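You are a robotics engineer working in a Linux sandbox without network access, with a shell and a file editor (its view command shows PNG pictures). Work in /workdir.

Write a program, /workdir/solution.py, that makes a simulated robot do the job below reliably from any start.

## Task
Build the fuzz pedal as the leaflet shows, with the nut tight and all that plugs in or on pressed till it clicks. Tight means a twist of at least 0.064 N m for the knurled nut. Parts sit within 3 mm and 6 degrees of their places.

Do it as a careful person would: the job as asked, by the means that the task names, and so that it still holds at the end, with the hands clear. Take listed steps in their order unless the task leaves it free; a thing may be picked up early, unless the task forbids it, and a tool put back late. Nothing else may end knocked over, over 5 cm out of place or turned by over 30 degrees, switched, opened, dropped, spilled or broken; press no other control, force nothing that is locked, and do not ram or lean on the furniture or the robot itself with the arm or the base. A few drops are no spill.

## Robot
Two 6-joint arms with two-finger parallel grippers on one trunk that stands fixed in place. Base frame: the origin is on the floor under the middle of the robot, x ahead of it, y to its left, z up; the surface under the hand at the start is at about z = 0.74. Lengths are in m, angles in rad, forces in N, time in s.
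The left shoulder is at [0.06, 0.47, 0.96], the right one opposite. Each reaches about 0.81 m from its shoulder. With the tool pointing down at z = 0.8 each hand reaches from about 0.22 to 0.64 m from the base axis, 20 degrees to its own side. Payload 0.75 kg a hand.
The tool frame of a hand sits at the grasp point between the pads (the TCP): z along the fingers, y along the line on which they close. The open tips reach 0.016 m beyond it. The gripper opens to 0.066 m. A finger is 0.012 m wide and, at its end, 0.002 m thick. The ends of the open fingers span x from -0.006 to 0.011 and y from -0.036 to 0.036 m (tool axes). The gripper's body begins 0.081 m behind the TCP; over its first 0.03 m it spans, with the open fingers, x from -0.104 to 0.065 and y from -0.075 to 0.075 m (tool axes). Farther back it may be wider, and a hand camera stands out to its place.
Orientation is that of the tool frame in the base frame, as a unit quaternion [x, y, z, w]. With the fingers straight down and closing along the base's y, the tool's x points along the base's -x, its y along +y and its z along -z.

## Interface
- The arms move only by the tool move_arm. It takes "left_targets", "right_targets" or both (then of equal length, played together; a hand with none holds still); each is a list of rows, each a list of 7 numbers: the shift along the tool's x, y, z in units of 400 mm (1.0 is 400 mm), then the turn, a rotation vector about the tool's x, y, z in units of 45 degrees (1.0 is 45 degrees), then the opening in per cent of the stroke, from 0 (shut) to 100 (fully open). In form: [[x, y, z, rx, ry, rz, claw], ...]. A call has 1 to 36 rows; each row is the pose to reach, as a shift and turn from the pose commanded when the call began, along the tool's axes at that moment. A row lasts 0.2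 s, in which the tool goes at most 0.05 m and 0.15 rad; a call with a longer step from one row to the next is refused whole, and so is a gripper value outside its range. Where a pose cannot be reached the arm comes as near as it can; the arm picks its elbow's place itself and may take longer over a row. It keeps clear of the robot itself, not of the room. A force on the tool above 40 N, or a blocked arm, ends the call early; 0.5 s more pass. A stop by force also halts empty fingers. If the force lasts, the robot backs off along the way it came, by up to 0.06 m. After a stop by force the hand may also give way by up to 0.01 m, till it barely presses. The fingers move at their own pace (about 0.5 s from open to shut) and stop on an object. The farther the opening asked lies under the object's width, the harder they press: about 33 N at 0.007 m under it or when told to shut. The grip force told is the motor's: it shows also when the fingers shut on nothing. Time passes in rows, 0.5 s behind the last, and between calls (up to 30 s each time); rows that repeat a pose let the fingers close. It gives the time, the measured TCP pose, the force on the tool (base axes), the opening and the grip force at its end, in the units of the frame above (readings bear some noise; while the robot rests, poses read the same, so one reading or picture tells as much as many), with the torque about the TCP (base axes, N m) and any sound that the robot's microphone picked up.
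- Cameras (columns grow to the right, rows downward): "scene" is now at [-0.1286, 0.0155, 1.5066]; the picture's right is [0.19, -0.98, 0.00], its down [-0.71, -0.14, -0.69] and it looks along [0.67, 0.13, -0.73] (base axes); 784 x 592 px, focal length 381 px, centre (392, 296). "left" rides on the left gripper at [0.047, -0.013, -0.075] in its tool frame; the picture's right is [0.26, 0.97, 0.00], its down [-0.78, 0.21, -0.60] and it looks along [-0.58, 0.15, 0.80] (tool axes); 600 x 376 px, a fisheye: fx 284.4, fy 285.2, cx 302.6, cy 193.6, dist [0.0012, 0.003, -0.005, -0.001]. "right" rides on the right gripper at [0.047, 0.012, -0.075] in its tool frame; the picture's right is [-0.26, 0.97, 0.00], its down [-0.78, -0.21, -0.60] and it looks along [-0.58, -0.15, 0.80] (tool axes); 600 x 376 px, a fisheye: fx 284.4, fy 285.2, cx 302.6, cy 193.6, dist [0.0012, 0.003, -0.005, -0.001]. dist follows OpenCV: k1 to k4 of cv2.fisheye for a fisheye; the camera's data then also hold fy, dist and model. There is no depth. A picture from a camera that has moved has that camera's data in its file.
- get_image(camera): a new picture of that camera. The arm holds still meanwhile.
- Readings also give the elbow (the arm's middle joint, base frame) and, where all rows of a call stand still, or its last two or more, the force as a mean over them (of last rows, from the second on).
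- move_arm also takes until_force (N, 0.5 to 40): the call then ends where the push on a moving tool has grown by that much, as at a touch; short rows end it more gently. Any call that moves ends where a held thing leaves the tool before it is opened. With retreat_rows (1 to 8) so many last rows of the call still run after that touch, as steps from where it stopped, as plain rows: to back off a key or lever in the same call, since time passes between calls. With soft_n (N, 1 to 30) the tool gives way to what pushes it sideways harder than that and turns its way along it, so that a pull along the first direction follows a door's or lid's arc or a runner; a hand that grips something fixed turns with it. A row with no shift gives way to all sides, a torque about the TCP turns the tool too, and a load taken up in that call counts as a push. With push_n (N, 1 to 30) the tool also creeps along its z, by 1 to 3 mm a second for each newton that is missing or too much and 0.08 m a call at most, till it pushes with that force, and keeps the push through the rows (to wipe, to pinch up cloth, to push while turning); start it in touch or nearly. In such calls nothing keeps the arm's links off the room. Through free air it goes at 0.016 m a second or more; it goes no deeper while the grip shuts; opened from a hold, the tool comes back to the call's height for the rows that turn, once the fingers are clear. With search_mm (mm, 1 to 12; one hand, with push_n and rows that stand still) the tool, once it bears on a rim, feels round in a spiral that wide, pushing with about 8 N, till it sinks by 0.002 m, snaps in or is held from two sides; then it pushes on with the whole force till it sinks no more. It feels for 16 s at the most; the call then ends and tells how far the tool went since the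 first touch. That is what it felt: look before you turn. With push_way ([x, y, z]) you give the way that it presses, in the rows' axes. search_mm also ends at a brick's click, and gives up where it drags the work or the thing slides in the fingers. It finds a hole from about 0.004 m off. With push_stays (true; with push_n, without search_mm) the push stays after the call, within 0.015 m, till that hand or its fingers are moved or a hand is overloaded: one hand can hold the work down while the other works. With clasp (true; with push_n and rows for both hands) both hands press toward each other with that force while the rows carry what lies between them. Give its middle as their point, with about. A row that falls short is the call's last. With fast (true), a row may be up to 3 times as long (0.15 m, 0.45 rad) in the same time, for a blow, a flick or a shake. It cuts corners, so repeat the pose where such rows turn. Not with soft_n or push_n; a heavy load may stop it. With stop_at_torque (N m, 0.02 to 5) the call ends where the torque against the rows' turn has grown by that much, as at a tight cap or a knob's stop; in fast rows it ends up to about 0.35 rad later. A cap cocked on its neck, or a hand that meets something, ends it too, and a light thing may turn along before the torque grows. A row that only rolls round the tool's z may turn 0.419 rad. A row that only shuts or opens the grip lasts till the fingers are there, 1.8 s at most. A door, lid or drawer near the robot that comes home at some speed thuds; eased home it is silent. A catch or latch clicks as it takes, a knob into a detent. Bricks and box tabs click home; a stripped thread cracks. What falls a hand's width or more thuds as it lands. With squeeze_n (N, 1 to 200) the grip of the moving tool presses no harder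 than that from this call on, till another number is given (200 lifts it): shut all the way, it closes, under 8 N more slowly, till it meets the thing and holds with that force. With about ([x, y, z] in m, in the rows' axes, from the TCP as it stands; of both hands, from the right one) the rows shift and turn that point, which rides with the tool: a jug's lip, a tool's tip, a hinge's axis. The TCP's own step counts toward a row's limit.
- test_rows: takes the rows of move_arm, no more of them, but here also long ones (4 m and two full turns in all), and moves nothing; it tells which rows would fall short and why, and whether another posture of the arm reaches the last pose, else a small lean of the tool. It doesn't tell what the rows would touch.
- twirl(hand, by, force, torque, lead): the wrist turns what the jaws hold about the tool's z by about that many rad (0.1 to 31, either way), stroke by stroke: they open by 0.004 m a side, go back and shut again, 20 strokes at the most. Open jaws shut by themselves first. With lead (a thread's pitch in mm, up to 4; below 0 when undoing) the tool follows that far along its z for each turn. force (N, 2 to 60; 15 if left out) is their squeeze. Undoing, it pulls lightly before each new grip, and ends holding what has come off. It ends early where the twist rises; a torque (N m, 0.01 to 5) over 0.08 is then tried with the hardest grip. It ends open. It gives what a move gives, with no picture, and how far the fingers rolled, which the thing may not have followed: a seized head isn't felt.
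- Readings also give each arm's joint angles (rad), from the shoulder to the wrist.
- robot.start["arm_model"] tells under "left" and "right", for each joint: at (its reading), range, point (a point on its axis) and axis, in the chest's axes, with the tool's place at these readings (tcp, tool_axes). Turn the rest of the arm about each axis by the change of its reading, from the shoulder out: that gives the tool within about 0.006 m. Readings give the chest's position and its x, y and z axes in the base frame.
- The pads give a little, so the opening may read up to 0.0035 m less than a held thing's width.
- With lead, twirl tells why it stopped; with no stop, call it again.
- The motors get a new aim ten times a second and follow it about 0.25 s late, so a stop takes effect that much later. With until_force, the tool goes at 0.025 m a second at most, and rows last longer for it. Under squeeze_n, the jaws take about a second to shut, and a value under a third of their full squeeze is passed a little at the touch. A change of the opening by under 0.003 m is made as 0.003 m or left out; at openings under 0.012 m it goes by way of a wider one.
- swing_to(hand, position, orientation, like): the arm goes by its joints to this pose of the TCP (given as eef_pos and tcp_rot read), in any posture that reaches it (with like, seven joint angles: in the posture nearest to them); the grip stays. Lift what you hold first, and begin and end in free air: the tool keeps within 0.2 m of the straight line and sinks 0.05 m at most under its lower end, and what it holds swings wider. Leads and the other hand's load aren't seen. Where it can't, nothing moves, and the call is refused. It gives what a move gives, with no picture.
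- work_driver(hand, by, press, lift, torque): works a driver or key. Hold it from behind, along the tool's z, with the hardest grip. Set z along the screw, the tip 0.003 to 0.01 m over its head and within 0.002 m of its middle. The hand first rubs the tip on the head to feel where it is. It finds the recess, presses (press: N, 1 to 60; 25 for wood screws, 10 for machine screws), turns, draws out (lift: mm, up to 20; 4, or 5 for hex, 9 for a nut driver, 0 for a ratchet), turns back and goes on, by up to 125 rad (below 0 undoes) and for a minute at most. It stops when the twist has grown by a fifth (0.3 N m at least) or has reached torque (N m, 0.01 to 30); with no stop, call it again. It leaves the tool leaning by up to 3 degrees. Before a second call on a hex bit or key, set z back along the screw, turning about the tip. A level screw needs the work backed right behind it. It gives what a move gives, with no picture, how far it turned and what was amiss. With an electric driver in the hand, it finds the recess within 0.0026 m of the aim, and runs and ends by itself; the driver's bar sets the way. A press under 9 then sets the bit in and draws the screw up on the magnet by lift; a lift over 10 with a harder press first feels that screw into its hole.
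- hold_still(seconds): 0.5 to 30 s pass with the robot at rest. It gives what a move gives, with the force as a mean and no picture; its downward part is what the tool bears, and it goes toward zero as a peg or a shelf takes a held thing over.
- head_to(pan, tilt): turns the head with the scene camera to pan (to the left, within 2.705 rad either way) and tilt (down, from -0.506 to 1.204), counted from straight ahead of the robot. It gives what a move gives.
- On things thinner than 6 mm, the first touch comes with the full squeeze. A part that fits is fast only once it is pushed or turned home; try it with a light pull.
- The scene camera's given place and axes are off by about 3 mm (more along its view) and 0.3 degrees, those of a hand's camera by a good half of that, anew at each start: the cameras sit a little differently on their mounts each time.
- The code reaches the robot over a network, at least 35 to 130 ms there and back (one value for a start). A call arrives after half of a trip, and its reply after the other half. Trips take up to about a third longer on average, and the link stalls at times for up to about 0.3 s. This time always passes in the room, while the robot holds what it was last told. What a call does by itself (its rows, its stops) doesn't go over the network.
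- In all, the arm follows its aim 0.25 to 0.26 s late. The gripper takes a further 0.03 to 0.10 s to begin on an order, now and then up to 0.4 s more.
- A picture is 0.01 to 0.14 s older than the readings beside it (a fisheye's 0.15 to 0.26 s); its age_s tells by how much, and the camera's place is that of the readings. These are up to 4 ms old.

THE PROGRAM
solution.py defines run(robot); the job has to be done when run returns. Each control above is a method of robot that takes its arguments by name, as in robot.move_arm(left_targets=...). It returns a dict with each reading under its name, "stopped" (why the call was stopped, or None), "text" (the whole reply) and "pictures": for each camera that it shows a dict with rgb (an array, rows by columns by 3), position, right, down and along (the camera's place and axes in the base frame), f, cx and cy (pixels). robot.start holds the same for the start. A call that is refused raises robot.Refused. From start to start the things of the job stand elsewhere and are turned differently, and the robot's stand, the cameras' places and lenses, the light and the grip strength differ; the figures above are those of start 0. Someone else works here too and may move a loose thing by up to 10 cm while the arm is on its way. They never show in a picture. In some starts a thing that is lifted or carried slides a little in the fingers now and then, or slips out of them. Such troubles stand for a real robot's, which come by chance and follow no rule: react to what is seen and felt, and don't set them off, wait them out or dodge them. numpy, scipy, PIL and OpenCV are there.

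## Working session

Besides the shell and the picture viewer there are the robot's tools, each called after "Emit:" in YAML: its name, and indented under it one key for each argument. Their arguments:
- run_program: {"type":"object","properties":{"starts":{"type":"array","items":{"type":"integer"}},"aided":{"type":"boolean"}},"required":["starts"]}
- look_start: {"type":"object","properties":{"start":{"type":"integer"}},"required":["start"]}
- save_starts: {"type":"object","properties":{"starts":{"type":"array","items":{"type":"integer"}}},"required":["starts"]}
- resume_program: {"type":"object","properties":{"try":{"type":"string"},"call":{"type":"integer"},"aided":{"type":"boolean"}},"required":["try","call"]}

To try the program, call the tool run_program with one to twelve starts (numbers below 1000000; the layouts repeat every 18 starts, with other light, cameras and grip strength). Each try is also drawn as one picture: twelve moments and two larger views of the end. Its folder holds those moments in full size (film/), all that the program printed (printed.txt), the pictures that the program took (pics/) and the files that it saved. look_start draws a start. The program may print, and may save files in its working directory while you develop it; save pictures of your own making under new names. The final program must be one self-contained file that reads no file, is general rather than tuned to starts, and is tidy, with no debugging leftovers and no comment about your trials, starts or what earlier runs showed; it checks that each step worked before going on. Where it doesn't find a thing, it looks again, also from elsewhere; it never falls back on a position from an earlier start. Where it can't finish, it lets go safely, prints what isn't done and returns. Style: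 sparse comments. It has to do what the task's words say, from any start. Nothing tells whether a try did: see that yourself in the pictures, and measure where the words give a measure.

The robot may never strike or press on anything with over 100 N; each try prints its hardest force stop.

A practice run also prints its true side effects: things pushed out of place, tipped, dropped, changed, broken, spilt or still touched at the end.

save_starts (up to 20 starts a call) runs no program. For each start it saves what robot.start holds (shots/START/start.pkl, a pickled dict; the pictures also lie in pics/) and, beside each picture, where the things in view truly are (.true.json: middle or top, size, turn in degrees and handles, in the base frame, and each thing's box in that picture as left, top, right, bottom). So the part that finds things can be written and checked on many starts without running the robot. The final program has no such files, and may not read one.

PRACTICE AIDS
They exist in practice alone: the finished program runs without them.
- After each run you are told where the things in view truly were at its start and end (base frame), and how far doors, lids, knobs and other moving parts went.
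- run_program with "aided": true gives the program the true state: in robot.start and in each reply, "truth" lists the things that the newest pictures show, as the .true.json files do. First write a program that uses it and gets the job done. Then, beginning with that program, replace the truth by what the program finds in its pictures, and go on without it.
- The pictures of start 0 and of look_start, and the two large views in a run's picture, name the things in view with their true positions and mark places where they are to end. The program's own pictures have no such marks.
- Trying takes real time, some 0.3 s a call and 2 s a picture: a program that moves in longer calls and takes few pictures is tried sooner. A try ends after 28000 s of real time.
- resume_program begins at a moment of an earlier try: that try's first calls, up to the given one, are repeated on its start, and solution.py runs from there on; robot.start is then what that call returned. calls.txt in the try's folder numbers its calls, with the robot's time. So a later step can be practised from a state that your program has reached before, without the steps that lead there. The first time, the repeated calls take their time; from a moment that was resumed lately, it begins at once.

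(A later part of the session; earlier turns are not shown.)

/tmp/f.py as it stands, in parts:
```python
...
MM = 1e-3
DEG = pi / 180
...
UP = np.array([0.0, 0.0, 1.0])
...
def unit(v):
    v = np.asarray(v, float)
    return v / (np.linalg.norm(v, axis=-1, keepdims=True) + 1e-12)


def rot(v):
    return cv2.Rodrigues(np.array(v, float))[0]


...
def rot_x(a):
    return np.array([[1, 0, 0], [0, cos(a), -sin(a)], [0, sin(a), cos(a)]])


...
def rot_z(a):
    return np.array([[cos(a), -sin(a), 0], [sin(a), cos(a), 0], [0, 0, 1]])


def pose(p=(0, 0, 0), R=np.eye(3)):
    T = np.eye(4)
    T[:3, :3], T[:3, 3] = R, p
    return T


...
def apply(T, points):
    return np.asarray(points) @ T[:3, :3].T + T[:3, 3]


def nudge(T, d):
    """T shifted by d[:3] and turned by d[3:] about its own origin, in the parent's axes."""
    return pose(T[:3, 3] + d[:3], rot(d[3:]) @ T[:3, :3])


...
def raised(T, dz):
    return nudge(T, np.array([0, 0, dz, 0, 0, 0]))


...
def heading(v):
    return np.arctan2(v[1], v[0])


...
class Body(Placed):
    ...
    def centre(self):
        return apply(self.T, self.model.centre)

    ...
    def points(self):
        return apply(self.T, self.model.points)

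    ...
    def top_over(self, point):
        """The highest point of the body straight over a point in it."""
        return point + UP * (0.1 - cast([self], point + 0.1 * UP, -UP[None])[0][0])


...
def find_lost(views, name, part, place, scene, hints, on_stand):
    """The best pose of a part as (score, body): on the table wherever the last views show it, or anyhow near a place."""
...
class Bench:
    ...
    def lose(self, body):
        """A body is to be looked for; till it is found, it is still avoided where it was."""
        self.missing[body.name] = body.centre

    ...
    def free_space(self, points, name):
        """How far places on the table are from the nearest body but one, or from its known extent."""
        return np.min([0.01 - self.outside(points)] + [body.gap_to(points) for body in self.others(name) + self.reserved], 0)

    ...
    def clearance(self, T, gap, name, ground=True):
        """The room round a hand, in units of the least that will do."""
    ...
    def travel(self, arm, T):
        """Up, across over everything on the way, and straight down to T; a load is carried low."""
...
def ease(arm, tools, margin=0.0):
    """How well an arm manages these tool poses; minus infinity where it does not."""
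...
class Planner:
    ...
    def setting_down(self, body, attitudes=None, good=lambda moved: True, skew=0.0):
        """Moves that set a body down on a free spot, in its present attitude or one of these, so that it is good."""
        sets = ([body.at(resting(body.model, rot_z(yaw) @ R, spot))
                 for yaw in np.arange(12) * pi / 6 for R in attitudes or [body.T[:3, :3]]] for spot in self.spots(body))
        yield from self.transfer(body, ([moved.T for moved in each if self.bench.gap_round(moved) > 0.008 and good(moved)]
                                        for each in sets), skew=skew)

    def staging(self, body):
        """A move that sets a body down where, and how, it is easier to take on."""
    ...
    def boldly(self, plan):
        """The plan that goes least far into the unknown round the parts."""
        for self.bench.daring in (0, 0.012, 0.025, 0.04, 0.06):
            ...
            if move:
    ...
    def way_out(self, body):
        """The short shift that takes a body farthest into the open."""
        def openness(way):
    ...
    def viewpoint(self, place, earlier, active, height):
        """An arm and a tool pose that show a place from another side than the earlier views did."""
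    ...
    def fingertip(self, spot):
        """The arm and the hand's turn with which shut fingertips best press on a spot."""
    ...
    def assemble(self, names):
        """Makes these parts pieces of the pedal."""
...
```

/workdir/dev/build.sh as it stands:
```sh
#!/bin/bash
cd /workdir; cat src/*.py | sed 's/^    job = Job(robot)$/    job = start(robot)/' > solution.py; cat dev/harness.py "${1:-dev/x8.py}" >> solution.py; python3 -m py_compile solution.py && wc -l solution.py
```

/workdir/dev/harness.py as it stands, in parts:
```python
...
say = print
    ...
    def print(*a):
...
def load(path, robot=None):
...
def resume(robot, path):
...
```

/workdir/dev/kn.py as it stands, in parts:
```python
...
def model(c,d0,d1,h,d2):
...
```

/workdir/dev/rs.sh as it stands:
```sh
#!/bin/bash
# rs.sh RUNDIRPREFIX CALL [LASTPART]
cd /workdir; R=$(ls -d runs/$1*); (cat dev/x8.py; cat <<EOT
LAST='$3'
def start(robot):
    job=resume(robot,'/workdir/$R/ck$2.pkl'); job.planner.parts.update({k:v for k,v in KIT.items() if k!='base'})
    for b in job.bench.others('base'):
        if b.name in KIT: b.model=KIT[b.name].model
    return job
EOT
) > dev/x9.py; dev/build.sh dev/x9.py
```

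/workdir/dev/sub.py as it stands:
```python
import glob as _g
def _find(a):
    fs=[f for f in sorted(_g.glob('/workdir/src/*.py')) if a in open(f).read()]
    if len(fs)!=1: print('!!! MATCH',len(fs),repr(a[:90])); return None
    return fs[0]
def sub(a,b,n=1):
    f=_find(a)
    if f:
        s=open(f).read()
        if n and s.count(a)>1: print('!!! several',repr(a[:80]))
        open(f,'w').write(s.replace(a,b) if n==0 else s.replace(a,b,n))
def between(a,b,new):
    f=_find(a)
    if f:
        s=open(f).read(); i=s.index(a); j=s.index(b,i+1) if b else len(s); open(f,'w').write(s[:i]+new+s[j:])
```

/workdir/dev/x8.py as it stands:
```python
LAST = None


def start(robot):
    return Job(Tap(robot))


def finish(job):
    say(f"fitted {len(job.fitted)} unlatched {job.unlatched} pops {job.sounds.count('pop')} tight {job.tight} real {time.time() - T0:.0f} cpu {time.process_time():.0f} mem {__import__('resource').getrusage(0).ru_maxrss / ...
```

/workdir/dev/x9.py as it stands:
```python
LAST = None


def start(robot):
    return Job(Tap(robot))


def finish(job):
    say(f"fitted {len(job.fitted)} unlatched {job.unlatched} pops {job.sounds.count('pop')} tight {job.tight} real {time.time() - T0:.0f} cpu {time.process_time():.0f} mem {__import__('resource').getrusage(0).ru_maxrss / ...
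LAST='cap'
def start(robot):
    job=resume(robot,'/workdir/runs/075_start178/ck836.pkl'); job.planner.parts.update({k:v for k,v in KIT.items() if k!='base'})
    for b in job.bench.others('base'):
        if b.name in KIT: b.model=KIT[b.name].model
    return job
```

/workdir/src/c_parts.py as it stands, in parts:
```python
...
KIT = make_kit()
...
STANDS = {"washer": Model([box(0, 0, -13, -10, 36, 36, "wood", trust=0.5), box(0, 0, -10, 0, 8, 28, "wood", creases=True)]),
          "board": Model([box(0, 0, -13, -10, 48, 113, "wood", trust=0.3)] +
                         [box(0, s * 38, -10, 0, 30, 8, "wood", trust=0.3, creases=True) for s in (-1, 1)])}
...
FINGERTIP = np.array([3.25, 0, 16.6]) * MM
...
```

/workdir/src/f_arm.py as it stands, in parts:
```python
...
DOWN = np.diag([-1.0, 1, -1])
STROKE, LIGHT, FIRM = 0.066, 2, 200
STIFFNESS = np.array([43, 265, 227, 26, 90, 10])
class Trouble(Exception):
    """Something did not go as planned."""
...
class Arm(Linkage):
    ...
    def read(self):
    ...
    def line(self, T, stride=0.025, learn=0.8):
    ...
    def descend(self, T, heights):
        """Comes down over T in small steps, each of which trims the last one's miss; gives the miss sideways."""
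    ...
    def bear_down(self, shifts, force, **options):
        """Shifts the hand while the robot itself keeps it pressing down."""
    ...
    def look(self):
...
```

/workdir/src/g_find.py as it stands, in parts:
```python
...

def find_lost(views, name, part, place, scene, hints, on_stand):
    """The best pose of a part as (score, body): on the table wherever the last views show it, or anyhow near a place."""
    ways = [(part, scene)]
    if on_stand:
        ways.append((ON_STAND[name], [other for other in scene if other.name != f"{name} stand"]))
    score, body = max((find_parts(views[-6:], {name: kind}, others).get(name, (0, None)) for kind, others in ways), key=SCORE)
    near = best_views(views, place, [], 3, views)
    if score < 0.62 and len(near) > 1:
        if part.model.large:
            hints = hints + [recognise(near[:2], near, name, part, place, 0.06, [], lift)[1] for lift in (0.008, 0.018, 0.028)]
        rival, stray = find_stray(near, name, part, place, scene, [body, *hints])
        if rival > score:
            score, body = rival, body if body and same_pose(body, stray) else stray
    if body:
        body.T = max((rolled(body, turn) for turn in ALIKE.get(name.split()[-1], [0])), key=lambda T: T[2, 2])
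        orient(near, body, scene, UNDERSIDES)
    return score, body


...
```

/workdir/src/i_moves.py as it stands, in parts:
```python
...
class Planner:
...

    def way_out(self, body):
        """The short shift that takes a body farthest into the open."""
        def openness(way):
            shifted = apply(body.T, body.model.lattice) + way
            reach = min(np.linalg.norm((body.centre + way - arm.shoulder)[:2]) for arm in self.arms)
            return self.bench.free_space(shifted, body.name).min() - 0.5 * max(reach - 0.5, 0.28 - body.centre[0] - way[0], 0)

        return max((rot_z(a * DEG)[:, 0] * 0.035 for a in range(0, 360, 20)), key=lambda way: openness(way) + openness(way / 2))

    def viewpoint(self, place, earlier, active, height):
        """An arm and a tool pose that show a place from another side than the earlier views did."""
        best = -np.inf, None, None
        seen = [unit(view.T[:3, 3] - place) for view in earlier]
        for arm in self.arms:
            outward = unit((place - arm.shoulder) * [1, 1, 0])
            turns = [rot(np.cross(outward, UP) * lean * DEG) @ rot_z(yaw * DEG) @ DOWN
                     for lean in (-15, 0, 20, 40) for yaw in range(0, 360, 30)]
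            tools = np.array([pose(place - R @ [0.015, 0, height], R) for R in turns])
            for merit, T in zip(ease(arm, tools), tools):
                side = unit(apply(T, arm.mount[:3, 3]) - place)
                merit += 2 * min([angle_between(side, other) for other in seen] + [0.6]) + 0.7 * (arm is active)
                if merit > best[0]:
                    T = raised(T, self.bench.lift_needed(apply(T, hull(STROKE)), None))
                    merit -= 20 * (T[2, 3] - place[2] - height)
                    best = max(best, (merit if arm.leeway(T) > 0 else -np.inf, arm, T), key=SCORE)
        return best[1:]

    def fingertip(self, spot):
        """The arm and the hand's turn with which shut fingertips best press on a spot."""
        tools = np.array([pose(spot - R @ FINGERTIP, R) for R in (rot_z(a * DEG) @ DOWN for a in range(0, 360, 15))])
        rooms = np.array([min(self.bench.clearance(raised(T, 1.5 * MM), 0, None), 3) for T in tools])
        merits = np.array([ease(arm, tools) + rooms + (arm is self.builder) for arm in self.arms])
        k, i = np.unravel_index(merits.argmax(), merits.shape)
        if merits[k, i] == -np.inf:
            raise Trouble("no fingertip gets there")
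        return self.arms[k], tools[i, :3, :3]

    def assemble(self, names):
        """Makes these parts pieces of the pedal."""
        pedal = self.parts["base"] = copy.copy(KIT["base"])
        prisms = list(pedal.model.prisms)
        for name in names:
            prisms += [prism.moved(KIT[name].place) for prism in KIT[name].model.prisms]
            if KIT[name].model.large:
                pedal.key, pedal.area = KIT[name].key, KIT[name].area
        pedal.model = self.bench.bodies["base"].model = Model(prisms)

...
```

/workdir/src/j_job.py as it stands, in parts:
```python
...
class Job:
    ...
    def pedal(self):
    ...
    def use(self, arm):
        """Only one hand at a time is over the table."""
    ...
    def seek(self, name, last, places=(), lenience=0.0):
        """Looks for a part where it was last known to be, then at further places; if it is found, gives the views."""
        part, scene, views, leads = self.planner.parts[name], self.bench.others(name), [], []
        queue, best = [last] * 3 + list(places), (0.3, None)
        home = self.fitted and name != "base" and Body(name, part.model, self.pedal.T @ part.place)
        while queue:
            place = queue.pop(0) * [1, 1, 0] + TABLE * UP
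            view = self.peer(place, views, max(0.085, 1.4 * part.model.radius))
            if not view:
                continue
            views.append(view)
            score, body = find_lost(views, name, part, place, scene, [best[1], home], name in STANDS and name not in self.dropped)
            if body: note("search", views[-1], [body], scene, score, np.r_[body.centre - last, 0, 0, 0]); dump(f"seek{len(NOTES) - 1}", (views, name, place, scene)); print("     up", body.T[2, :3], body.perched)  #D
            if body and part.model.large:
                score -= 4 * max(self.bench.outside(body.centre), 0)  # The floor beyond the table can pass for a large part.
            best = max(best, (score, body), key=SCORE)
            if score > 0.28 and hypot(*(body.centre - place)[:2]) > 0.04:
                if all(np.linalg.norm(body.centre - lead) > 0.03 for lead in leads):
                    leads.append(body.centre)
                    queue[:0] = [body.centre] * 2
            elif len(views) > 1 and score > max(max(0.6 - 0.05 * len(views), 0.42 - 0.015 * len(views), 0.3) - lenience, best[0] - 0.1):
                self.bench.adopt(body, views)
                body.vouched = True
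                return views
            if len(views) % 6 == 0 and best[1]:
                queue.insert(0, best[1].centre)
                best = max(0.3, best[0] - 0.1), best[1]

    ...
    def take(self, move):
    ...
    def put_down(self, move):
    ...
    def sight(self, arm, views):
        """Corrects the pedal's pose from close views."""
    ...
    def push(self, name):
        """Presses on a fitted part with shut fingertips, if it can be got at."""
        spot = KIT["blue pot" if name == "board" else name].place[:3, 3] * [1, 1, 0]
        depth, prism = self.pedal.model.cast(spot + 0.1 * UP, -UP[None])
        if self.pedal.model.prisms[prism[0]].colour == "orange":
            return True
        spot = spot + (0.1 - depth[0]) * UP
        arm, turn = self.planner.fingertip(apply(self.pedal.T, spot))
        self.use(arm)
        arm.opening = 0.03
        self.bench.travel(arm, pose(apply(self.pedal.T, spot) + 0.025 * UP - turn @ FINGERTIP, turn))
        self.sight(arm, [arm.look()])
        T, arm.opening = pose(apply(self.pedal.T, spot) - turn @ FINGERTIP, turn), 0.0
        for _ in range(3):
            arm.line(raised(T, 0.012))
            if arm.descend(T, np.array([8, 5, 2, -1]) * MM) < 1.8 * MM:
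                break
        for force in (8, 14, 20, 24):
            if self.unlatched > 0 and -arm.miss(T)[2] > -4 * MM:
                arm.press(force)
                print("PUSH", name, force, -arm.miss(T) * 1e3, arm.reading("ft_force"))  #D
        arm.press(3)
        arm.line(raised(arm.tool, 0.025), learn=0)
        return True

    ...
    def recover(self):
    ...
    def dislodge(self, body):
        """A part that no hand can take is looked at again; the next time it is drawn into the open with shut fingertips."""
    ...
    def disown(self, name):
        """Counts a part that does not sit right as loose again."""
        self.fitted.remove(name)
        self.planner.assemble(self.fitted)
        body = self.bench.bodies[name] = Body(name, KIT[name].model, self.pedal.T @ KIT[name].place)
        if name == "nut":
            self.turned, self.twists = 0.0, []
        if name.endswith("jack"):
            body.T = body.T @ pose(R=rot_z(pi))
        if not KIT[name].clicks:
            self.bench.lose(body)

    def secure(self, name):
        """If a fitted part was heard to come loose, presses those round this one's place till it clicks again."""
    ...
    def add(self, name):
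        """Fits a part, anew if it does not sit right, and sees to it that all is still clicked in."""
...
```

```bash
cd /workdir && cat runs/077_start178/log.txt | grep -vE "unmoved|load on pedal|slid\?|^gap|pointer|stray " | cut -c1-200
```

```text
===== cap
BAFFLED cap True
      orient cap [-0.   -0.04]
  note 0 search cap score 0.56 d [ 0.29 -0.03  0.69] [0. 0. 0.]
     up [ 0.   -0.01  1.  ] False
  note 1 search cap score 0.55 d [-0.12  0.18  2.08] [0. 0. 0.]
     up [-0.19 -0.68 -0.71] True
   neighbour base 0.65
BAFFLED cap False
DRAG [ 17.5  -30.31   0.  ] [ 14.9  -27.39  -7.56] [0.2 0.2 0. ]
      orient cap [-0.   -0.04]
  note 2 search cap score 0.61 d [ 0.03 -0.43 -1.41] [0. 0. 0.]
     up [-0. -0.  1.] False
      orient cap [-0.   -0.03]
  note 3 search cap score 0.59 d [ 0.39 -0.33  0.83] [0. 0. 0.]
     up [-0.08  0.12  0.99] True
   neighbour base 0.62
BAFFLED cap True
      orient cap [-0.   -0.05]
  note 4 search cap score 0.62 d [-0.36  0.44 -2.26] [0. 0. 0.]
     up [-0. -0.  1.] False
      orient cap [-0.   -0.04]
  note 5 search cap score 0.61 d [-0.41  0.5  -2.2 ] [0. 0. 0.]
     up [ 0. -0.  1.] False
   neighbour base 0.65
BAFFLED cap False
DRAG [ 26.81 -22.5    0.  ] [ 17.74 -16.93  -0.48] [ 0.1 -0.7  0.2]
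      orient cap [-0.   -0.05]
  note 6 search cap score 0.66 d [ 2.68 -1.89 -0.06] [0. 0. 0.]
     up [-0. -0.  1.] False
      orient cap [-0.   -0.05]
  note 7 search cap score 0.71 d [ 2.63 -1.85  0.03] [0. 0. 0.]
     up [ 0. -0.  1.] False
   neighbour base 0.09
  note 8 search base score 0.65 d [ 5.55 -2.09  0.86] [0. 0. 0.]
     up [-0.02  0.01  1.  ] False
  note 9 search base score 0.66 d [ 5.61 -1.96  0.82] [0. 0. 0.]
     up [-0.01  0.01  1.  ] False
  note 10 locate cap score 0.62 d [-0.07  0.03  0.1 ] [0. 0. 0.]
straddle [1.47 0.01 0.22]
take right cap miss [ 1.35 -0.97 -0.  ] tilt 7
  note 11 inspect True cap score 0.45 d [-0.37  0.05 -0.06] [-0.11 -0.01  0.16]
  note 12 inspect True cap score 0.35 d [ 0.07 -0.   -0.  ] [-0.17 -0.05  0.03]
  note 13 sight base score 0.45 d [-0.71  0.06 -0.64] [-0.78 -0.38 -0.29]
  note 14 inspect True cap score 0.33 d [ 0.06 -0.01  0.  ] [-0.14 -0.1   0.02]
  note 15 sight base score 0.43 d [ 0.25 -0.19  0.15] [ 0.13  0.03 -0.  ]
ABOVE [ 1.01 -0.18  8.01]
ENTER 2.5 [0.55 0.4  4.25] [-1.   1.1  3. ]
ENTER -1.0 [0.09 0.3  1.13] [-0.8 -1.6  6.6]
PRESS 8 [0.08 0.07 0.82] [ 0.1 -0.1 10.6]
let go 0.0316 0.1
  note 16 sight base score 0.52 d [1.   0.61 0.05] [ 0.26 -0.33  0.15]
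PUSH cap 8 [0.56 0.68 0.34] [ 0.9  0.6 13.2]
   [902 move_arm] heard: snap
PUSH cap 14 [ 0.56  0.28 -0.55] [ 2.6  2.3 16.9]
== checkpoint 904 cap t=1684.5 real=1125
```

```bash
cd /workdir && grep -n "def gap_to" -A8 src/b_model.py; grep -n "def beyond" -A5 src/*.py; cat > dev/p1.py <<'EOF'
exec(open('/workdir/dev/sub.py').read())
sub('''def find_lost(views, name, part, place, scene, hints, on_stand):''','''def find_lost(views, name, part, place, scene, hints, dropped):''')
sub('''    if on_stand:
''','''    if name in STANDS and not dropped:
''')
sub('''    if score < 0.62 and len(near) > 1:''','''    if score < (0.62 if dropped else 0.48) and len(near) > 1:''')
sub('''[best[1], home], name in STANDS and name not in self.dropped)''','''[best[1], home], name in self.dropped)''')
EOF
python3 dev/p1.py; grep -n "dropped" src/*.py
```

```text
149:    def gap_to(self, points):
150-        """How far points lie beside what it covers of the table."""
151-        if self.traced is not self.T:
152-            self.traced, self.sides = self.T, ConvexHull(self.points[:, :2]).equations
153-        return beyond(self.sides, points)
154-
155-    def distance(self, points):
156-        return self.model.distance(apply(inv(self.T), points))
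157-
src/a_geom.py:88:def beyond(sides, points):
src/a_geom.py-89-    """How far points lie outside the sides of a level convex hull."""
src/a_geom.py-90-    if points.size > 1e5:
src/a_geom.py-91-        return np.concatenate([beyond(sides, half) for half in np.array_split(points, 2)])
src/a_geom.py-92-    return (points[..., :2] @ sides[:, :2].T + sides[:, 2]).max(-1)
src/a_geom.py-93-
src/g_find.py:292:def find_lost(views, name, part, place, scene, hints, dropped):
src/g_find.py:295:    if name in STANDS and not dropped:
src/g_find.py:299:    if score < (0.62 if dropped else 0.48) and len(near) > 1:
src/j_job.py:25:        self.dropped, self.misfits, self.rolls, self.baffled = set(), 0, 0, False
src/j_job.py:100:            score, body = find_lost(views, name, part, place, scene, [best[1], home], name in self.dropped)
src/j_job.py:147:            self.dropped.add(arm.load.name)
src/j_job.py:590:            self.dropped.add(body.name)
src/j_job.py:604:        return name.endswith("jack") and name in self.dropped
```

```bash
cd /workdir && cat > dev/p1.py <<'EOF'
exec(open('/workdir/dev/sub.py').read())
sub('''        if not KIT[name].clicks:
            self.bench.lose(body)
''','''        if not KIT[name].clicks:
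            self.bench.lose(body)
            self.dropped.add(name)
''')
sub('''        return max((rot_z(a * DEG)[:, 0] * 0.035 for a in range(0, 360, 20)), key=lambda way: openness(way) + openness(way / 2))
''','''        ways = [rot_z(a * DEG)[:, 0] * 0.035 for a in range(0, 360, 10)]
        return max(ways, key=lambda way: sum(openness(way * share) / share for share in (0.1, 0.25, 0.5, 1)))
''')
EOF
python3 dev/p1.py; dev/rs.sh 075_start178 836 cap
```

```text
2700 solution.py
```

Emit:
resume_program:
  try: "runs/075_start178"
  call: 836

```text
start 178: the program ran to its end; ended at 1782 s after 88 calls; force stops 0; side effects: none; picture: runs/078_start178/film.png
truly, at the start (base frame, m): pedal base middle [0.442, -0.09, 0.75], turned -90.0 degrees; pedal cover middle [0.44, -0.18, 0.755], turned -81.0 degrees; switch washer middle [0.491, -0.258, 0.754], turned -85.0 degrees; circuit board middle [0.433, 0.014, 0.756], turned -110.0 degrees; pedal battery middle [0.279, -0.038, 0.748], turned 138.0 degrees; transistor middle [0.475, 0.175, 0.745], turned -37.0 degrees; transistor middle [0.534, 0.142, 0.745], turned 10.0 degrees; white jack socket middle [0.319, 0.076, 0.747], turned 12.0 degrees; black jack socket middle [0.371, 0.168, 0.747], turned 139.0 degrees; red potentiometer middle [0.562, -0.042, 0.748], turned 34.0 degrees; yellow potentiometer middle [0.426, 0.105, 0.748], turned 38.0 degrees; blue potentiometer middle [0.558, 0.034, 0.748], turned -69.0 degrees; foot switch middle [0.567, 0.222, 0.748], turned -1.0 degrees; knurled nut middle [0.371, -0.267, 0.744], turned -155.0 degrees; red knob middle [0.499, -0.323, 0.748], turned 142.0 degrees; yellow knob middle [0.549, -0.151, 0.748], turned -51.0 degrees
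truly, at the end (base frame, m): pedal base middle [0.342, -0.101, 0.75], turned -60.0 degrees; pedal cover middle [0.343, -0.101, 0.76], turned -60.0 degrees; switch washer middle [0.324, -0.112, 0.776], turned -60.0 degrees; red potentiometer middle [0.382, -0.062, 0.773], turned -150.0 degrees; yellow potentiometer middle [0.396, -0.085, 0.773], turned 31.0 degrees; blue potentiometer middle [0.368, -0.085, 0.773], turned -150.0 degrees; knurled nut middle [0.323, -0.112, 0.782], turned 15.0 degrees; red knob middle [0.499, -0.323, 0.748], turned 142.0 degrees; yellow knob middle [0.549, -0.151, 0.748], turned -51.0 degrees; blue knob middle [0.324, -0.237, 0.748], turned -50.0 degrees; switch topper middle [0.323, -0.112, 0.797], turned 60.0 degrees; thumb nut middle [0.424, 0.552, 0.906], turned -90.0 degrees; guard cage middle [0.424, 0.62, 0.857], turned -90.0 degrees; black block middle [0.409, -0.513, 0.795], turned -90.0 degrees; thumb nut middle [0.424, 0.688, 0.906], turned -90.0 degrees; valve shield middle [0.424, 0.62, 0.838], turned -90.0 degrees
fitted 14 unlatched 0 pops 0 tight True real 1011 cpu 864 mem 176
```

```bash
cd /workdir && cat runs/078_start178/log.txt | grep -vE "unmoved|load on pedal|slid\?|^gap|pointer|stray " | cut -c1-200
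```

```text
===== cap
BAFFLED cap True
      orient cap [-0.   -0.05]
  note 0 search cap score 0.56 d [ 0.4  -0.06  0.67] [0. 0. 0.]
     up [ 0.01 -0.01  1.  ] False
      orient cap [-0.   -0.04]
  note 1 search cap score 0.55 d [0.29 0.04 0.8 ] [0. 0. 0.]
     up [ 0.01 -0.01  1.  ] False
   neighbour base 0.65
BAFFLED cap False
DRAG [ 11.97 -32.89   0.  ] [ 15.26 -29.03  -4.42] [-0.2 -0.2 -1.9]
      orient cap [-0.   -0.04]
  note 2 search cap score 0.64 d [-1.76 -0.78 -0.13] [0. 0. 0.]
     up [-0. -0.  1.] False
      orient cap [-0.   -0.04]
  note 3 search cap score 0.64 d [-1.78 -0.82 -0.04] [0. 0. 0.]
     up [ 0. -0.  1.] False
   neighbour base 0.61
BAFFLED cap True
      orient cap [-0.   -0.04]
  note 4 search cap score 0.61 d [ 0.23  0.11 -0.06] [0. 0. 0.]
     up [ 0. -0.  1.] False
      orient cap [-0.   -0.04]
  note 5 search cap score 0.62 d [-0.11  0.25 -0.02] [0. 0. 0.]
     up [ 0. -0.  1.] False
   neighbour base 0.67
BAFFLED cap False
DRAG [ 17.5  -30.31   0.  ] [ 21.6  -24.25  -2.09] [ 2.1  0.9 -1.8]
      orient cap [-0.   -0.04]
  note 6 search cap score 0.66 d [-0.21 -0.88 -0.1 ] [0. 0. 0.]
     up [-0. -0.  1.] False
      orient cap [-0.   -0.04]
  note 7 search cap score 0.68 d [-0.22 -0.94  0.03] [0. 0. 0.]
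     up [-0.  0.  1.] False
   neighbour base 0.26
  note 8 search base score 0.62 d [ 1.86 -2.19  0.66] [0. 0. 0.]
     up [-0.01  0.01  1.  ] False
  note 9 search base score 0.65 d [ 1.89 -2.11  0.61] [0. 0. 0.]
     up [-0.01  0.01  1.  ] False
BAFFLED cap True
      orient cap [-0.   -0.05]
  note 10 search cap score 0.65 d [-0.39 -0.03 -0.14] [0. 0. 0.]
     up [-0.  0.  1.] False
      orient cap [-0.   -0.05]
  note 11 search cap score 0.65 d [-0.31 -0.04 -0.05] [0. 0. 0.]
     up [-0.  0.  1.] False
   neighbour base 0.6
BAFFLED cap False
DRAG [ 17.5  -30.31   0.  ] [ 20.22 -25.48  -2.31] [-0.6 -0.4 -1. ]
      orient cap [-0.   -0.05]
  note 12 search cap score 0.64 d [ 1.97 -2.31 -0.12] [0. 0. 0.]
     up [-0. -0.  1.] False
      orient cap [-0.   -0.05]
  note 13 search cap score 0.67 d [ 2.09 -2.33 -0.01] [0. 0. 0.]
     up [-0.  0.  1.] False
   neighbour base 0.57
  note 14 locate cap score 0.60 d [-0.68  0.05  0.06] [0. 0. 0.]
straddle [ 0.    0.74 -0.76]
take right cap miss [-0.07 -0.47 -0.66] tilt 7
  note 15 inspect True cap score 0.53 d [-1.12  0.1  -0.03] [ 0.14 -0.   -0.14]
  note 16 inspect True cap score 0.45 d [ 0.01  0.03 -0.01] [ 0.05  0.01 -0.03]
  note 17 sight base score 0.48 d [ 0.87 -0.27 -0.29] [-0.62 -0.24  0.86]
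  note 18 inspect True cap score 0.39 d [0.04 0.06 0.  ] [ 0.01  0.04 -0.02]
  note 19 sight base score 0.42 d [-0.05  0.19 -0.01] [0.11 0.12 0.03]
ABOVE [0.53 0.5  6.81]
ENTER 2.5 [ 0.18 -0.44  2.15] [1.1 0.7 1.5]
ENTER -1.0 [ 0.28 -0.38  1.68] [0.  0.1 6.2]
PRESS 8 [ 0.08 -0.18  1.68] [ 0.1 -0.3 11.2]
let go 0.0316 0.1
  note 20 sight base score 0.52 d [ 1.2   0.16 -0.11] [ 0.48 -0.68  0.24]
PUSH cap 8 [ 0.63 -0.34  0.69] [-0.2 -0.5 11.7]
   [921 move_arm] heard: snap
PUSH cap 14 [ 0.78 -0.23 -0.31] [ 1.4  1.7 17.3]
== checkpoint 923 cap t=1778.2 real=1010
```

```bash
cd /workdir && for r in runs/058_start{63,64,68,71}; do echo $r; grep -E -A14 "^DRAG" $r/log.txt | grep -E "DRAG|search" | cut -c1-110 | head -12; done; grep -l DRAG runs/*/log.txt; grep -n "def top_over" -A8 src/b_model.py; sed -n '/def dislodge/,/def arrange/p' src/j_job.py
```

```text
runs/058_start63
DRAG [ 26.81 -22.5    0.  ] [ 25.   -19.07  -0.26] [-4.6 -2.4  3.2]
  note 172 search cover score 0.31 d [ 25.95 -31.69 -15.15] [0. 0. 0.]
  note 173 search cover score 0.57 d [-140.84 -107.3   -15.04] [0. 0. 0.]
DRAG [35.  0.  0.] [33.53  3.56 -0.21] [-4.5 -3.   4.2]
  note 194 search cover score 0.50 d [432.53 110.41 -14.98] [0. 0. 0.]
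  note 195 search cover score 0.50 d [432.53 110.41 -14.98] [0. 0. 0.]
DRAG [ 32.89 -11.97   0.  ] [30.95 -7.59 -0.31] [-5.6 -2.3  5.3]
  note 225 search cover score 0.48 d [358.18  99.05 -15.21] [0. 0. 0.]
  note 226 search cover score 0.48 d [358.18  99.05 -15.26] [0. 0. 0.]
DRAG [-35.   0.   0.] [-33.44   0.22  -0.14] [ 3.6  2.6 -1.5]
  note 235 search cover score 0.59 d [-0.75 -0.6   0.37] [0. 0. 0.]
DRAG [-35.   0.   0.] [-32.33  -0.81  -1.05] [ 3.2  2.6 -1.3]
runs/058_start64
DRAG [ 26.81 -22.5    0.  ] [ 26.38 -21.8   -4.72] [-6.2 -4.2 -0.4]
  note 251 search red knob score 0.61 d [ 10.09 -45.29 -34.7 ] [0. 0. 0.]
  note 252 search red knob score 0.68 d [ 11.85 -44.74 -34.6 ] [0. 0. 0.]
  note 253 search red knob score 0.51 d [-0.59 -1.44 -1.  ] [0. 0. 0.]
  note 254 search red knob score 0.71 d [-0.41 -0.96 -0.05] [0. 0. 0.]
DRAG [-32.89 -11.97   0.  ] [-33.9  -11.23  -1.22] [ 4.6  4.2 -2.6]
  note 255 search red knob score 0.71 d [-0.59 -0.18 -0.04] [0. 0. 0.]
  note 256 search red knob score 0.71 d [-0.48 -0.11  0.08] [0. 0. 0.]
  note 257 search red knob score 0.72 d [ 0.12 -0.08 -0.19] [0. 0. 0.]
  note 258 search red knob score 0.70 d [ 0.14 -0.04 -0.11] [0. 0. 0.]
DRAG [-32.89 -11.97   0.  ] [-32.93 -10.81  -0.98] [ 3.8  4.5 -1.8]
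  note 259 search red knob score 0.82 d [-14.84  -5.33  -0.93] [0. 0. 0.]
runs/058_start68
DRAG [-6.08 34.47  0.  ] [ 1.29 48.23 64.18] [ -9.2 -13.9   4.5]
  note 30 search board score 0.64 d [ -4.4   16.05 -10.91] [0. 0. 0.]
  note 31 search board score 0.61 d [ -4.5   15.93 -10.7 ] [0. 0. 0.]
DRAG [-26.81  22.5    0.  ] [-7.4  14.74  4.93] [-1.3 -9.6 10.8]
  note 37 search board score 0.65 d [-3.97 15.25 -0.22] [0. 0. 0.]
  note 38 search board score 0.63 d [-4.05 15.19 -0.06] [0. 0. 0.]
runs/058_start71
DRAG [ 6.08 34.47  0.  ] [ 4.73 38.41 -1.06] [-4.2 -2.8  3.9]
  note 163 search cover score 0.48 d [  6.69 -41.57 -15.14] [0. 0. 0.]
  note 164 search cover score 0.42 d [  4.16 -41.65 -14.67] [0. 0. 0.]
DRAG [-6.08 34.47  0.  ] [-5.92 32.51 -2.68] [-4.5 -4.2  1.3]
  note 175 search cover score 0.52 d [-271.16  -83.23    0.23] [0. 0. 0.]
  note 176 search cover score 0.45 d [-1.8   7.11 -0.14] [0. 0. 0.]
runs/058_start63/log.txt
runs/058_start64/log.txt
runs/058_start68/log.txt
runs/058_start71/log.txt
runs/075_start178/log.txt
runs/077_start178/log.txt
runs/078_start178/log.txt
158:    def top_over(self, point):
159-        """The highest point of the body straight over a point in it."""
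160-        return point + UP * (0.1 - cast([self], point + 0.1 * UP, -UP[None])[0][0])
161-
162-
163-def cast(bodies, origin, rays):
164-    """Depth, body index and prism index of each ray's first hit."""
165-    depth, which, prism = np.full(len(rays), np.inf), np.full(len(rays), -1), np.full(len(rays), -1)
166-    for i, body in enumerate(bodies):
    def dislodge(self, body):
        """A part that no hand can take is looked at again; the next time it is drawn into the open with shut fingertips."""
        self.bench.lose(body)
        self.baffled = not self.baffled
        print("BAFFLED", body.name, self.baffled)  #D
        if not self.baffled:
            spot, way = body.top_over(apply(body.T, body.model.centres[0])), self.planner.way_out(body)
            arm, turn = self.planner.fingertip(spot)
            self.use(arm)
            T, arm.opening = pose(spot - turn @ FINGERTIP, turn), 0.0
            self.bench.travel(arm, raised(T, 0.012))
            arm.descend(T, np.array([8, 5, 2]) * MM)
            arm.bear_down(np.outer(np.linspace(-1, 1, 20).clip(0), way), 2)
            print("DRAG", way * 1e3, -arm.miss(T) * 1e3, arm.reading("ft_force"))  #D
            arm.line(raised(arm.tool, 0.025), learn=0)
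            self.dropped.add(body.name)

    def arrange(self):
```

```bash
cd /workdir && cat > dev/p1.py <<'EOF'
exec(open('/workdir/dev/sub.py').read())
between('''    def way_out(self, body):''','''    def viewpoint(self''','''    def way_out(self, body):
        """Where shut fingertips set in to bring a body into the open, and their shift: behind it if there is room, else on top."""
        def openness(way):
            shifted = apply(body.T, body.model.lattice) + way
            reach = min(np.linalg.norm((body.centre + way - arm.shoulder)[:2]) for arm in self.arms)
            return self.bench.free_space(shifted, body.name).min() - 0.5 * max(reach - 0.5, 0.28 - body.centre[0] - way[0], 0)

        ways = sorted((rot_z(a * DEG)[:, 0] * 0.035 for a in range(0, 360, 10)),
                      key=lambda way: -sum(openness(way * share) / share for share in (0.1, 0.25, 0.5, 1)))
        for way in ways[:15]:
            spot = body.centre + unit(way) * (((body.points - body.centre) @ unit(way)).min() - 8 * MM)
            spot[2] = body.points[:, 2].min() + 3 * MM
            with suppress(Trouble):
                return self.fingertip(spot, way, body.name, 0.7), way, False
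        return self.fingertip(body.top_over(apply(body.T, body.model.centres[0]))), ways[0], True

''')
between('''    def fingertip(self, spot):''','''    def assemble(self''','''    def fingertip(self, spot, way=np.zeros(3), name=None, least=-np.inf):
        """The arm and the tool pose with most room for shut fingertips on a spot, and for their way from there through a body."""
        def room(T):
            return min(self.bench.clearance(raised(T, 1.5 * MM) + pose(way * share) - np.eye(4), 0, name if share else None)
                       for share in (0, 0.5, 1))

        tools = np.array([pose(spot - R @ FINGERTIP, R) for R in (rot_z(a * DEG) @ DOWN for a in range(0, 360, 15))])
        rooms = np.minimum([room(T) for T in tools], 3)
        merits = np.array([ease(arm, tools) + np.where(rooms > least, rooms, -np.inf) + (arm is self.builder) for arm in self.arms])
        k, i = np.unravel_index(merits.argmax(), merits.shape)
        if merits[k, i] == -np.inf:
            raise Trouble("no fingertip gets there")
        return self.arms[k], tools[i]

''')
sub('''        arm, turn = self.planner.fingertip(apply(self.pedal.T, spot))
        self.use(arm)
        arm.opening = 0.03
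        self.bench.travel(arm, pose(apply(self.pedal.T, spot) + 0.025 * UP - turn @ FINGERTIP, turn))
        self.sight(arm, [arm.look()])
        T, arm.opening = pose(apply(self.pedal.T, spot) - turn @ FINGERTIP, turn), 0.0
''','''        arm, T = self.planner.fingertip(apply(self.pedal.T, spot))
        self.use(arm)
        arm.opening = 0.03
        self.bench.travel(arm, raised(T, 0.025))
        self.sight(arm, [arm.look()])
        T, arm.opening = pose(apply(self.pedal.T, spot) - T[:3, :3] @ FINGERTIP, T[:3, :3]), 0.0
''')
between('''            spot, way = body.top_over(''','''            print("DRAG"''','''            (arm, T), way, on_top = self.planner.way_out(body)
            self.use(arm)
            arm.opening = 0.0
            self.bench.travel(arm, raised(T, 0.02))
            arm.descend(T, np.array([14, 8, 5, 2]) * MM)
            if on_top:
                arm.bear_down(np.outer(np.linspace(-1, 1, 20).clip(0), way), 2)
            else:
                arm.line(nudge(T, np.r_[way, 0, 0, 0]), 0.005, learn=0)
''')
sub('''the next time it is drawn into the open with shut fingertips.''','''the next time it is shoved into the open with shut fingertips.''')
sub('''print("DRAG", way * 1e3,''','''print("DRAG", on_top, way * 1e3,''')
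EOF
python3 dev/p1.py; cat > dev/u4.py <<'EOF'
exec(open('/workdir/dev/L2.py').read()); exec(open('/workdir/dev/harness.py').read())
job=load('/workdir/runs/075_start178/ck836.pkl'); P=job.planner
job.bench.daring=0.06
t=time.time(); (arm,T),way,top=P.way_out(job.bench.bodies['cap']); print(arm.hand,apply(T,FINGERTIP),heading(T[:,0])/DEG,way*1e3,top,time.time()-t, job.bench.bodies['cap'].centre)
EOF
python3 dev/u4.py
```

```text
right [ 0.28 -0.15  0.75] -150.0 [ 11.97 -32.89   0.  ] True 4.7291035652160645 [ 0.28 -0.15  0.75]
```

```bash
cd /workdir && for r in runs/075_start178 runs/073_start171 runs/075_start176 runs/073_start162; do echo $r; awk '/nut on/{f=1} /===== cap/{f=0} f' $r/log.txt | grep -E "sight|^NUT" | sed -E 's/.*sight base score [0-9.]+ d/   moved/; s/^NUT.*gap [0-9.]+/miss/' | paste - - | cut -c1-150; done
```

```text
runs/075_start178
   moved [-0.01 -0.34  0.15] [0.13 0.17 0.07]	miss [-1.49  0.39 -1.5 ]
   moved [-0.42  0.06 -0.01] [ 0.29  0.1  -0.12]	miss [-0.43 -0.2   0.22]
   moved [-0.16  0.03 -0.24] [-0.19  0.12  0.14]	miss [-0.19 -0.47 -0.96]
   moved [-0.28 -0.72  0.17] [ 0.06 -0.17  0.02]	miss [0.26 0.57 0.58]
   moved [ 0.09  0.44 -0.09] [ 0.2   0.17 -0.1 ]	miss [-2.1  -0.11 -1.07]
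   moved [-0.25  0.04  0.1 ] [-0.38 -0.04  0.07]	miss [0.26 0.37 0.75]
   moved [ 0.1   0.18 -0.08] [ 0.11  0.07 -0.18]	miss [-0.74 -0.04 -0.52]
   moved [-0.59 -0.17  0.02] [-0.1   0.03  0.38]	miss [0.13 0.01 0.04]
   moved [ 0.27 -0.14 -0.13] [ 0.19  0.03 -0.29]	miss [ 0.14 -0.23 -0.12]
   moved [-0.14 -0.22  0.14] [-0.28 -0.01 -0.  ]	miss [-1.67 -0.14 -0.32]
   moved [-7.23 -6.9  -1.13] [-0.21  0.28 -1.17]	miss [-1.16  0.2   0.39]
   moved [-3.87 -1.72  1.02] [-0.4   0.31 -1.35]	miss [-1.12 -1.18 -0.86]
runs/073_start171
   moved [-0.63 -0.03 -0.16] [ 0.07  0.57 -0.17]	miss [0.59 0.29 0.35]
   moved [ 0.04 -1.89 -0.24] [-0.32 -0.15 -1.67]	miss [1.29 0.67 0.67]
   moved [-0.36 -1.51  0.1 ] [ 0.09 -0.07 -1.1 ]	miss [0.03 0.19 1.48]
   moved [-0.33  0.12 -0.5 ] [ 0.09  0.05 -0.21]	miss [ 0.17  0.17 -0.3 ]
   moved [ 0.08 -1.06  0.45] [ 0.04 -0.15 -0.87]	miss [-1.31 -0.51  0.17]
   moved [ 0.31 -0.92  0.32] [-0.26  0.27 -0.56]	miss [0.86 0.38 0.47]
   moved [-0.09 -0.81 -0.31] [ 0.26 -0.04 -1.08]	miss [-0.99 -0.19 -1.05]
   moved [ 0.05 -1.74 -0.09] [-0.11 -0.   -1.14]	miss [-0.43 -1.08 -1.26]
   moved [ 0.12 -0.26 -0.69] [ 0.04 -0.17 -0.88]	miss [1.14 0.31 1.74]
   moved [-0.2  -0.13  0.14] [-0.13  0.06  0.11]	miss [0.77 0.99 0.48]
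   moved [ 0.28 -2.32  0.52] [ 0.09  0.02 -2.63]	miss [-0.45 -0.79  0.11]
   moved [ 0.64 -0.12 -0.32] [-0.13 -0.04 -1.43]	miss [1.95 0.18 0.13]
runs/075_start176
   moved [-0.7   0.46 -0.51] [ 0.5  -0.01 -0.17]	miss [ 1.39  0.36 -0.69]
   moved [-0.86 -0.91 -0.05] [0.   0.14 0.68]	miss [ 0.65 -0.06  0.02]
   moved [-0.28 -0.68  0.06] [ 0.13 -0.13  0.3 ]	miss [-2.31 -1.03 -0.4 ]
   moved [-0.13 -0.32 -0.14] [-0.16  0.08  0.29]	miss [ 0.35 -0.06 -0.13]
   moved [-0.6  -1.17 -0.07] [0.03 0.21 0.58]	miss [ 0.07 -0.02  0.9 ]
   moved [-0.56 -0.38  0.14] [0.05 0.03 0.53]	miss [-0.25 -0.59 -0.12]
   moved [-0.45 -0.66  0.1 ] [-0.07 -0.01  0.32]	miss [-1.5  -0.58 -1.15]
   moved [-0.11  0.01  0.14] [ 0.04  0.14 -0.1 ]	miss [-0.42 -0.47  0.62]
   moved [-0.5   0.51 -0.58] [ 0.17 -0.08 -0.08]	miss [ 0.97 -0.25 -1.22]
   moved [ 0.03 -1.2   0.99] [-0.09  0.15  0.49]	miss [ 0.39 -0.26 -1.13]
   moved [-0.84 -0.99 -0.08] [0.01 0.18 0.57]	miss [ 0.11  0.37 -0.16]
runs/073_start162
   moved [-0.46  1.39  1.29] [-0.45  0.19 -0.53]	miss [ 0.32  0.27 -0.14]
   moved [-0.67  1.01 -0.6 ] [ 0.01 -0.01 -0.16]	miss [ 0.79 -0.08 -0.09]
   moved [0.31 1.02 0.42] [ 0.05 -0.14  0.66]	miss [-0.32 -0.68  0.15]
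   moved [-0.26 -0.03  0.43] [ 0.14  0.04 -0.1 ]	miss [ 0.01  0.85 -0.72]
   moved [-0.08 -0.08 -0.4 ] [-0.27  0.    0.08]	miss [ 0.56 -1.08  0.85]
   moved [0.47 0.36 0.25] [ 0.12  0.05 -0.23]	miss [-0.05  0.22 -0.4 ]
   moved [-0.47  0.28 -0.23] [-0.02 -0.08  0.36]	miss [-0.02  0.36 -0.04]
   moved [0.34 0.13 0.19] [-0.14 -0.13 -0.06]	miss [-0.21  0.94 -1.51]
   moved [-0.09  0.76 -0.51] [ 0.27  0.08 -0.11]	miss [-0.07  1.35 -0.3 ]
   moved [-0.47  0.98  0.45] [ 0.08 -0.09  0.45]	miss [-0.07  0.59  0.65]
   moved [ 0.58 -0.07 -0.03] [-0.18  0.12 -0.32]	miss [ 0.05  0.92 -1.04]
```

```bash
cd /workdir && sed -i 's/STROKE, LIGHT, FIRM = 0.066, 2, 200/STROKE, LIGHT, FIRM = 0.066, 4, 200/' src/f_arm.py && (cat dev/x8.py; cat <<'EOT'
def start(robot):
    job=resume(robot,'/workdir/runs/075_start182/ck59.pkl'); job.planner.parts.update({k:v for k,v in KIT.items() if k!='base'})
    P=job.planner; P.builder=job.arms[0]
    def flip(name):
        for k in range(8):
            job.recover()
            body=job.bench.bodies[name]
            say(name,k,body.T[2,:3],body.centre)
            if body.T[2,2]<-0.9: break
            if body.T[2,2]>0.9: att=[rot_x(pi/2),rot_x(-pi/2)]
            else: att=[rot(unit(np.cross(body.T[:3,2],-UP))*pi/2)@body.T[:3,:3]]
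            move=P.boldly(lambda: next(P.setting_down(body,att),None))
            if not move:
                move=P.boldly(lambda: next(P.setting_down(body,good=lambda m: np.linalg.norm(m.centre-body.centre)>0.05),None))
            try:
                job.take(move); job.put_down(move)
            except Trouble as t:
                say(t); job.troubled=True
    def right(name):
        job.dropped.add(name); job.bench.lose(job.bench.bodies[name])
        for k in range(8):
            job.recover()
            body=job.bench.bodies[name]
            say('right',name,k,body.T[2,:3],body.centre)
            if body.T[2,2]>0.95: break
            move=P.boldly(lambda: P.staging(body))
            try:
                job.take(move); job.put_down(move)
            except Trouble as t:
                say(t); job.troubled=True
    def build():
        for name in ('red knob','blue pot','battery','transistor 1','nut','cap'):
            job.baffled=True; before=job.bench.bodies[name].centre
            job.dislodge(job.bench.bodies[name]); job.recover()
            say('shoved',name,(job.bench.bodies[name].centre-before)*1e3,job.bench.bodies[name].T[2,:3])
        flip('cap'); right('cap')
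    job.build=build
    return job
EOT
) > dev/x9.py; dev/build.sh dev/x9.py
```

```text
2744 solution.py
```

Emit:
resume_program:
  try: "runs/075_start182"
  call: 59

```text
start 182: the program ran to its end; ended at 259 s after 62 calls; force stops 0; side effects: none; picture: runs/079_start182/film.png
truly, at the start (base frame, m): pedal base middle [0.41, 0.088, 0.75], turned -97.0 degrees; pedal cover middle [0.442, 0.002, 0.755], turned -90.0 degrees; switch washer middle [0.517, -0.076, 0.754], turned -85.0 degrees; circuit board middle [0.442, 0.218, 0.756], turned -90.0 degrees; pedal battery middle [0.295, 0.263, 0.748], turned 41.0 degrees; transistor middle [0.481, 0.151, 0.745], turned 4.0 degrees; white jack socket middle [0.522, 0.165, 0.747], turned 28.0 degrees; black jack socket middle [0.561, 0.289, 0.747], turned 143.0 degrees; red potentiometer middle [0.53, 0.108, 0.748], turned 93.0 degrees; yellow potentiometer middle [0.333, 0.191, 0.748], turned -122.0 degrees; blue potentiometer middle [0.575, 0.236, 0.748], turned 140.0 degrees; foot switch middle [0.273, 0.123, 0.748], turned -126.0 degrees; knurled nut middle [0.572, 0.168, 0.744], turned 102.0 degrees; red knob middle [0.399, -0.09, 0.748], turned -148.0 degrees; yellow knob middle [0.584, -0.048, 0.748], turned 79.0 degrees; blue knob middle [0.358, -0.141, 0.748], turned -2.0 degrees
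truly, at the end (base frame, m): pedal base middle [0.41, 0.088, 0.75], turned -97.0 degrees; pedal cover middle [0.442, 0.002, 0.755], turned -90.0 degrees; switch washer middle [0.517, -0.076, 0.754], turned -85.0 degrees; circuit board middle [0.442, 0.218, 0.756], turned -90.0 degrees; pedal battery middle [0.32, 0.242, 0.748], turned 43.0 degrees; transistor middle [0.63, 0.372, 0.745], turned -172.0 degrees; transistor middle [0.481, 0.151, 0.745], turned 4.0 degrees; white jack socket middle [0.522, 0.165, 0.747], turned 28.0 degrees; black jack socket middle [0.561, 0.289, 0.747], turned 143.0 degrees; red potentiometer middle [0.53, 0.108, 0.748], turned 93.0 degrees; yellow potentiometer middle [0.333, 0.191, 0.748], turned -122.0 degrees; blue potentiometer middle [0.557, 0.221, 0.748], turned 149.0 degrees; foot switch middle [0.273, 0.123, 0.748], turned -126.0 degrees; knurled nut middle [0.596, 0.18, 0.744], turned 102.0 degrees; red knob middle [0.428, -0.103, 0.748], turned -148.0 degrees; yellow knob middle [0.584, -0.048, 0.748], turned 79.0 degrees
shoved red knob [ 29.17 -12.85   0.14] [-0.01  0.    1.  ]
shoved blue pot [-18.01 -15.15   0.48] [-1.   -0.01 -0.  ]
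shoved battery [ 24.9  -21.74  -0.17] [0. 0. 1.]
shoved transistor 1 [-18.59 -10.28  -0.1 ] [-1.    0.   -0.06]
shoved nut [22.63 13.08  0.36] [ 0. -0.  1.]
Not done no fingertip gets there
fitted 0 unlatched 0 pops 0 tight False real 74 cpu 16 mem 226
```

```bash
cd /workdir && grep -E "DRAG|orient|CRASH|stopped" runs/079_start182/log.txt | cut -c1-200
```

```text
DRAG False [ 32.89 -11.97   0.  ] [ 32.8  -11.44   0.99] [-4.3 -4.   2.3]
      orient red knob [-0.   -0.36]
      orient red knob [-0.   -0.26]
DRAG False [-32.89 -11.97   0.  ] [-31.54 -13.3    3.46] [ 6.6 -2.5 -2.3]
DRAG False [ 26.81 -22.5    0.  ] [ 25.6  -22.23   0.93] [-4.3  2.2  7.9]
DRAG True [-22.5  -26.81   0.  ] [-19.79 -11.17  -0.7 ] [-1.1  0.5 -1.1]
DRAG False [30.31 17.5   0.  ] [28.22 12.62  2.8 ] [-8.4  3.2  3.5]
CRASH Traceback (most recent call last):
```

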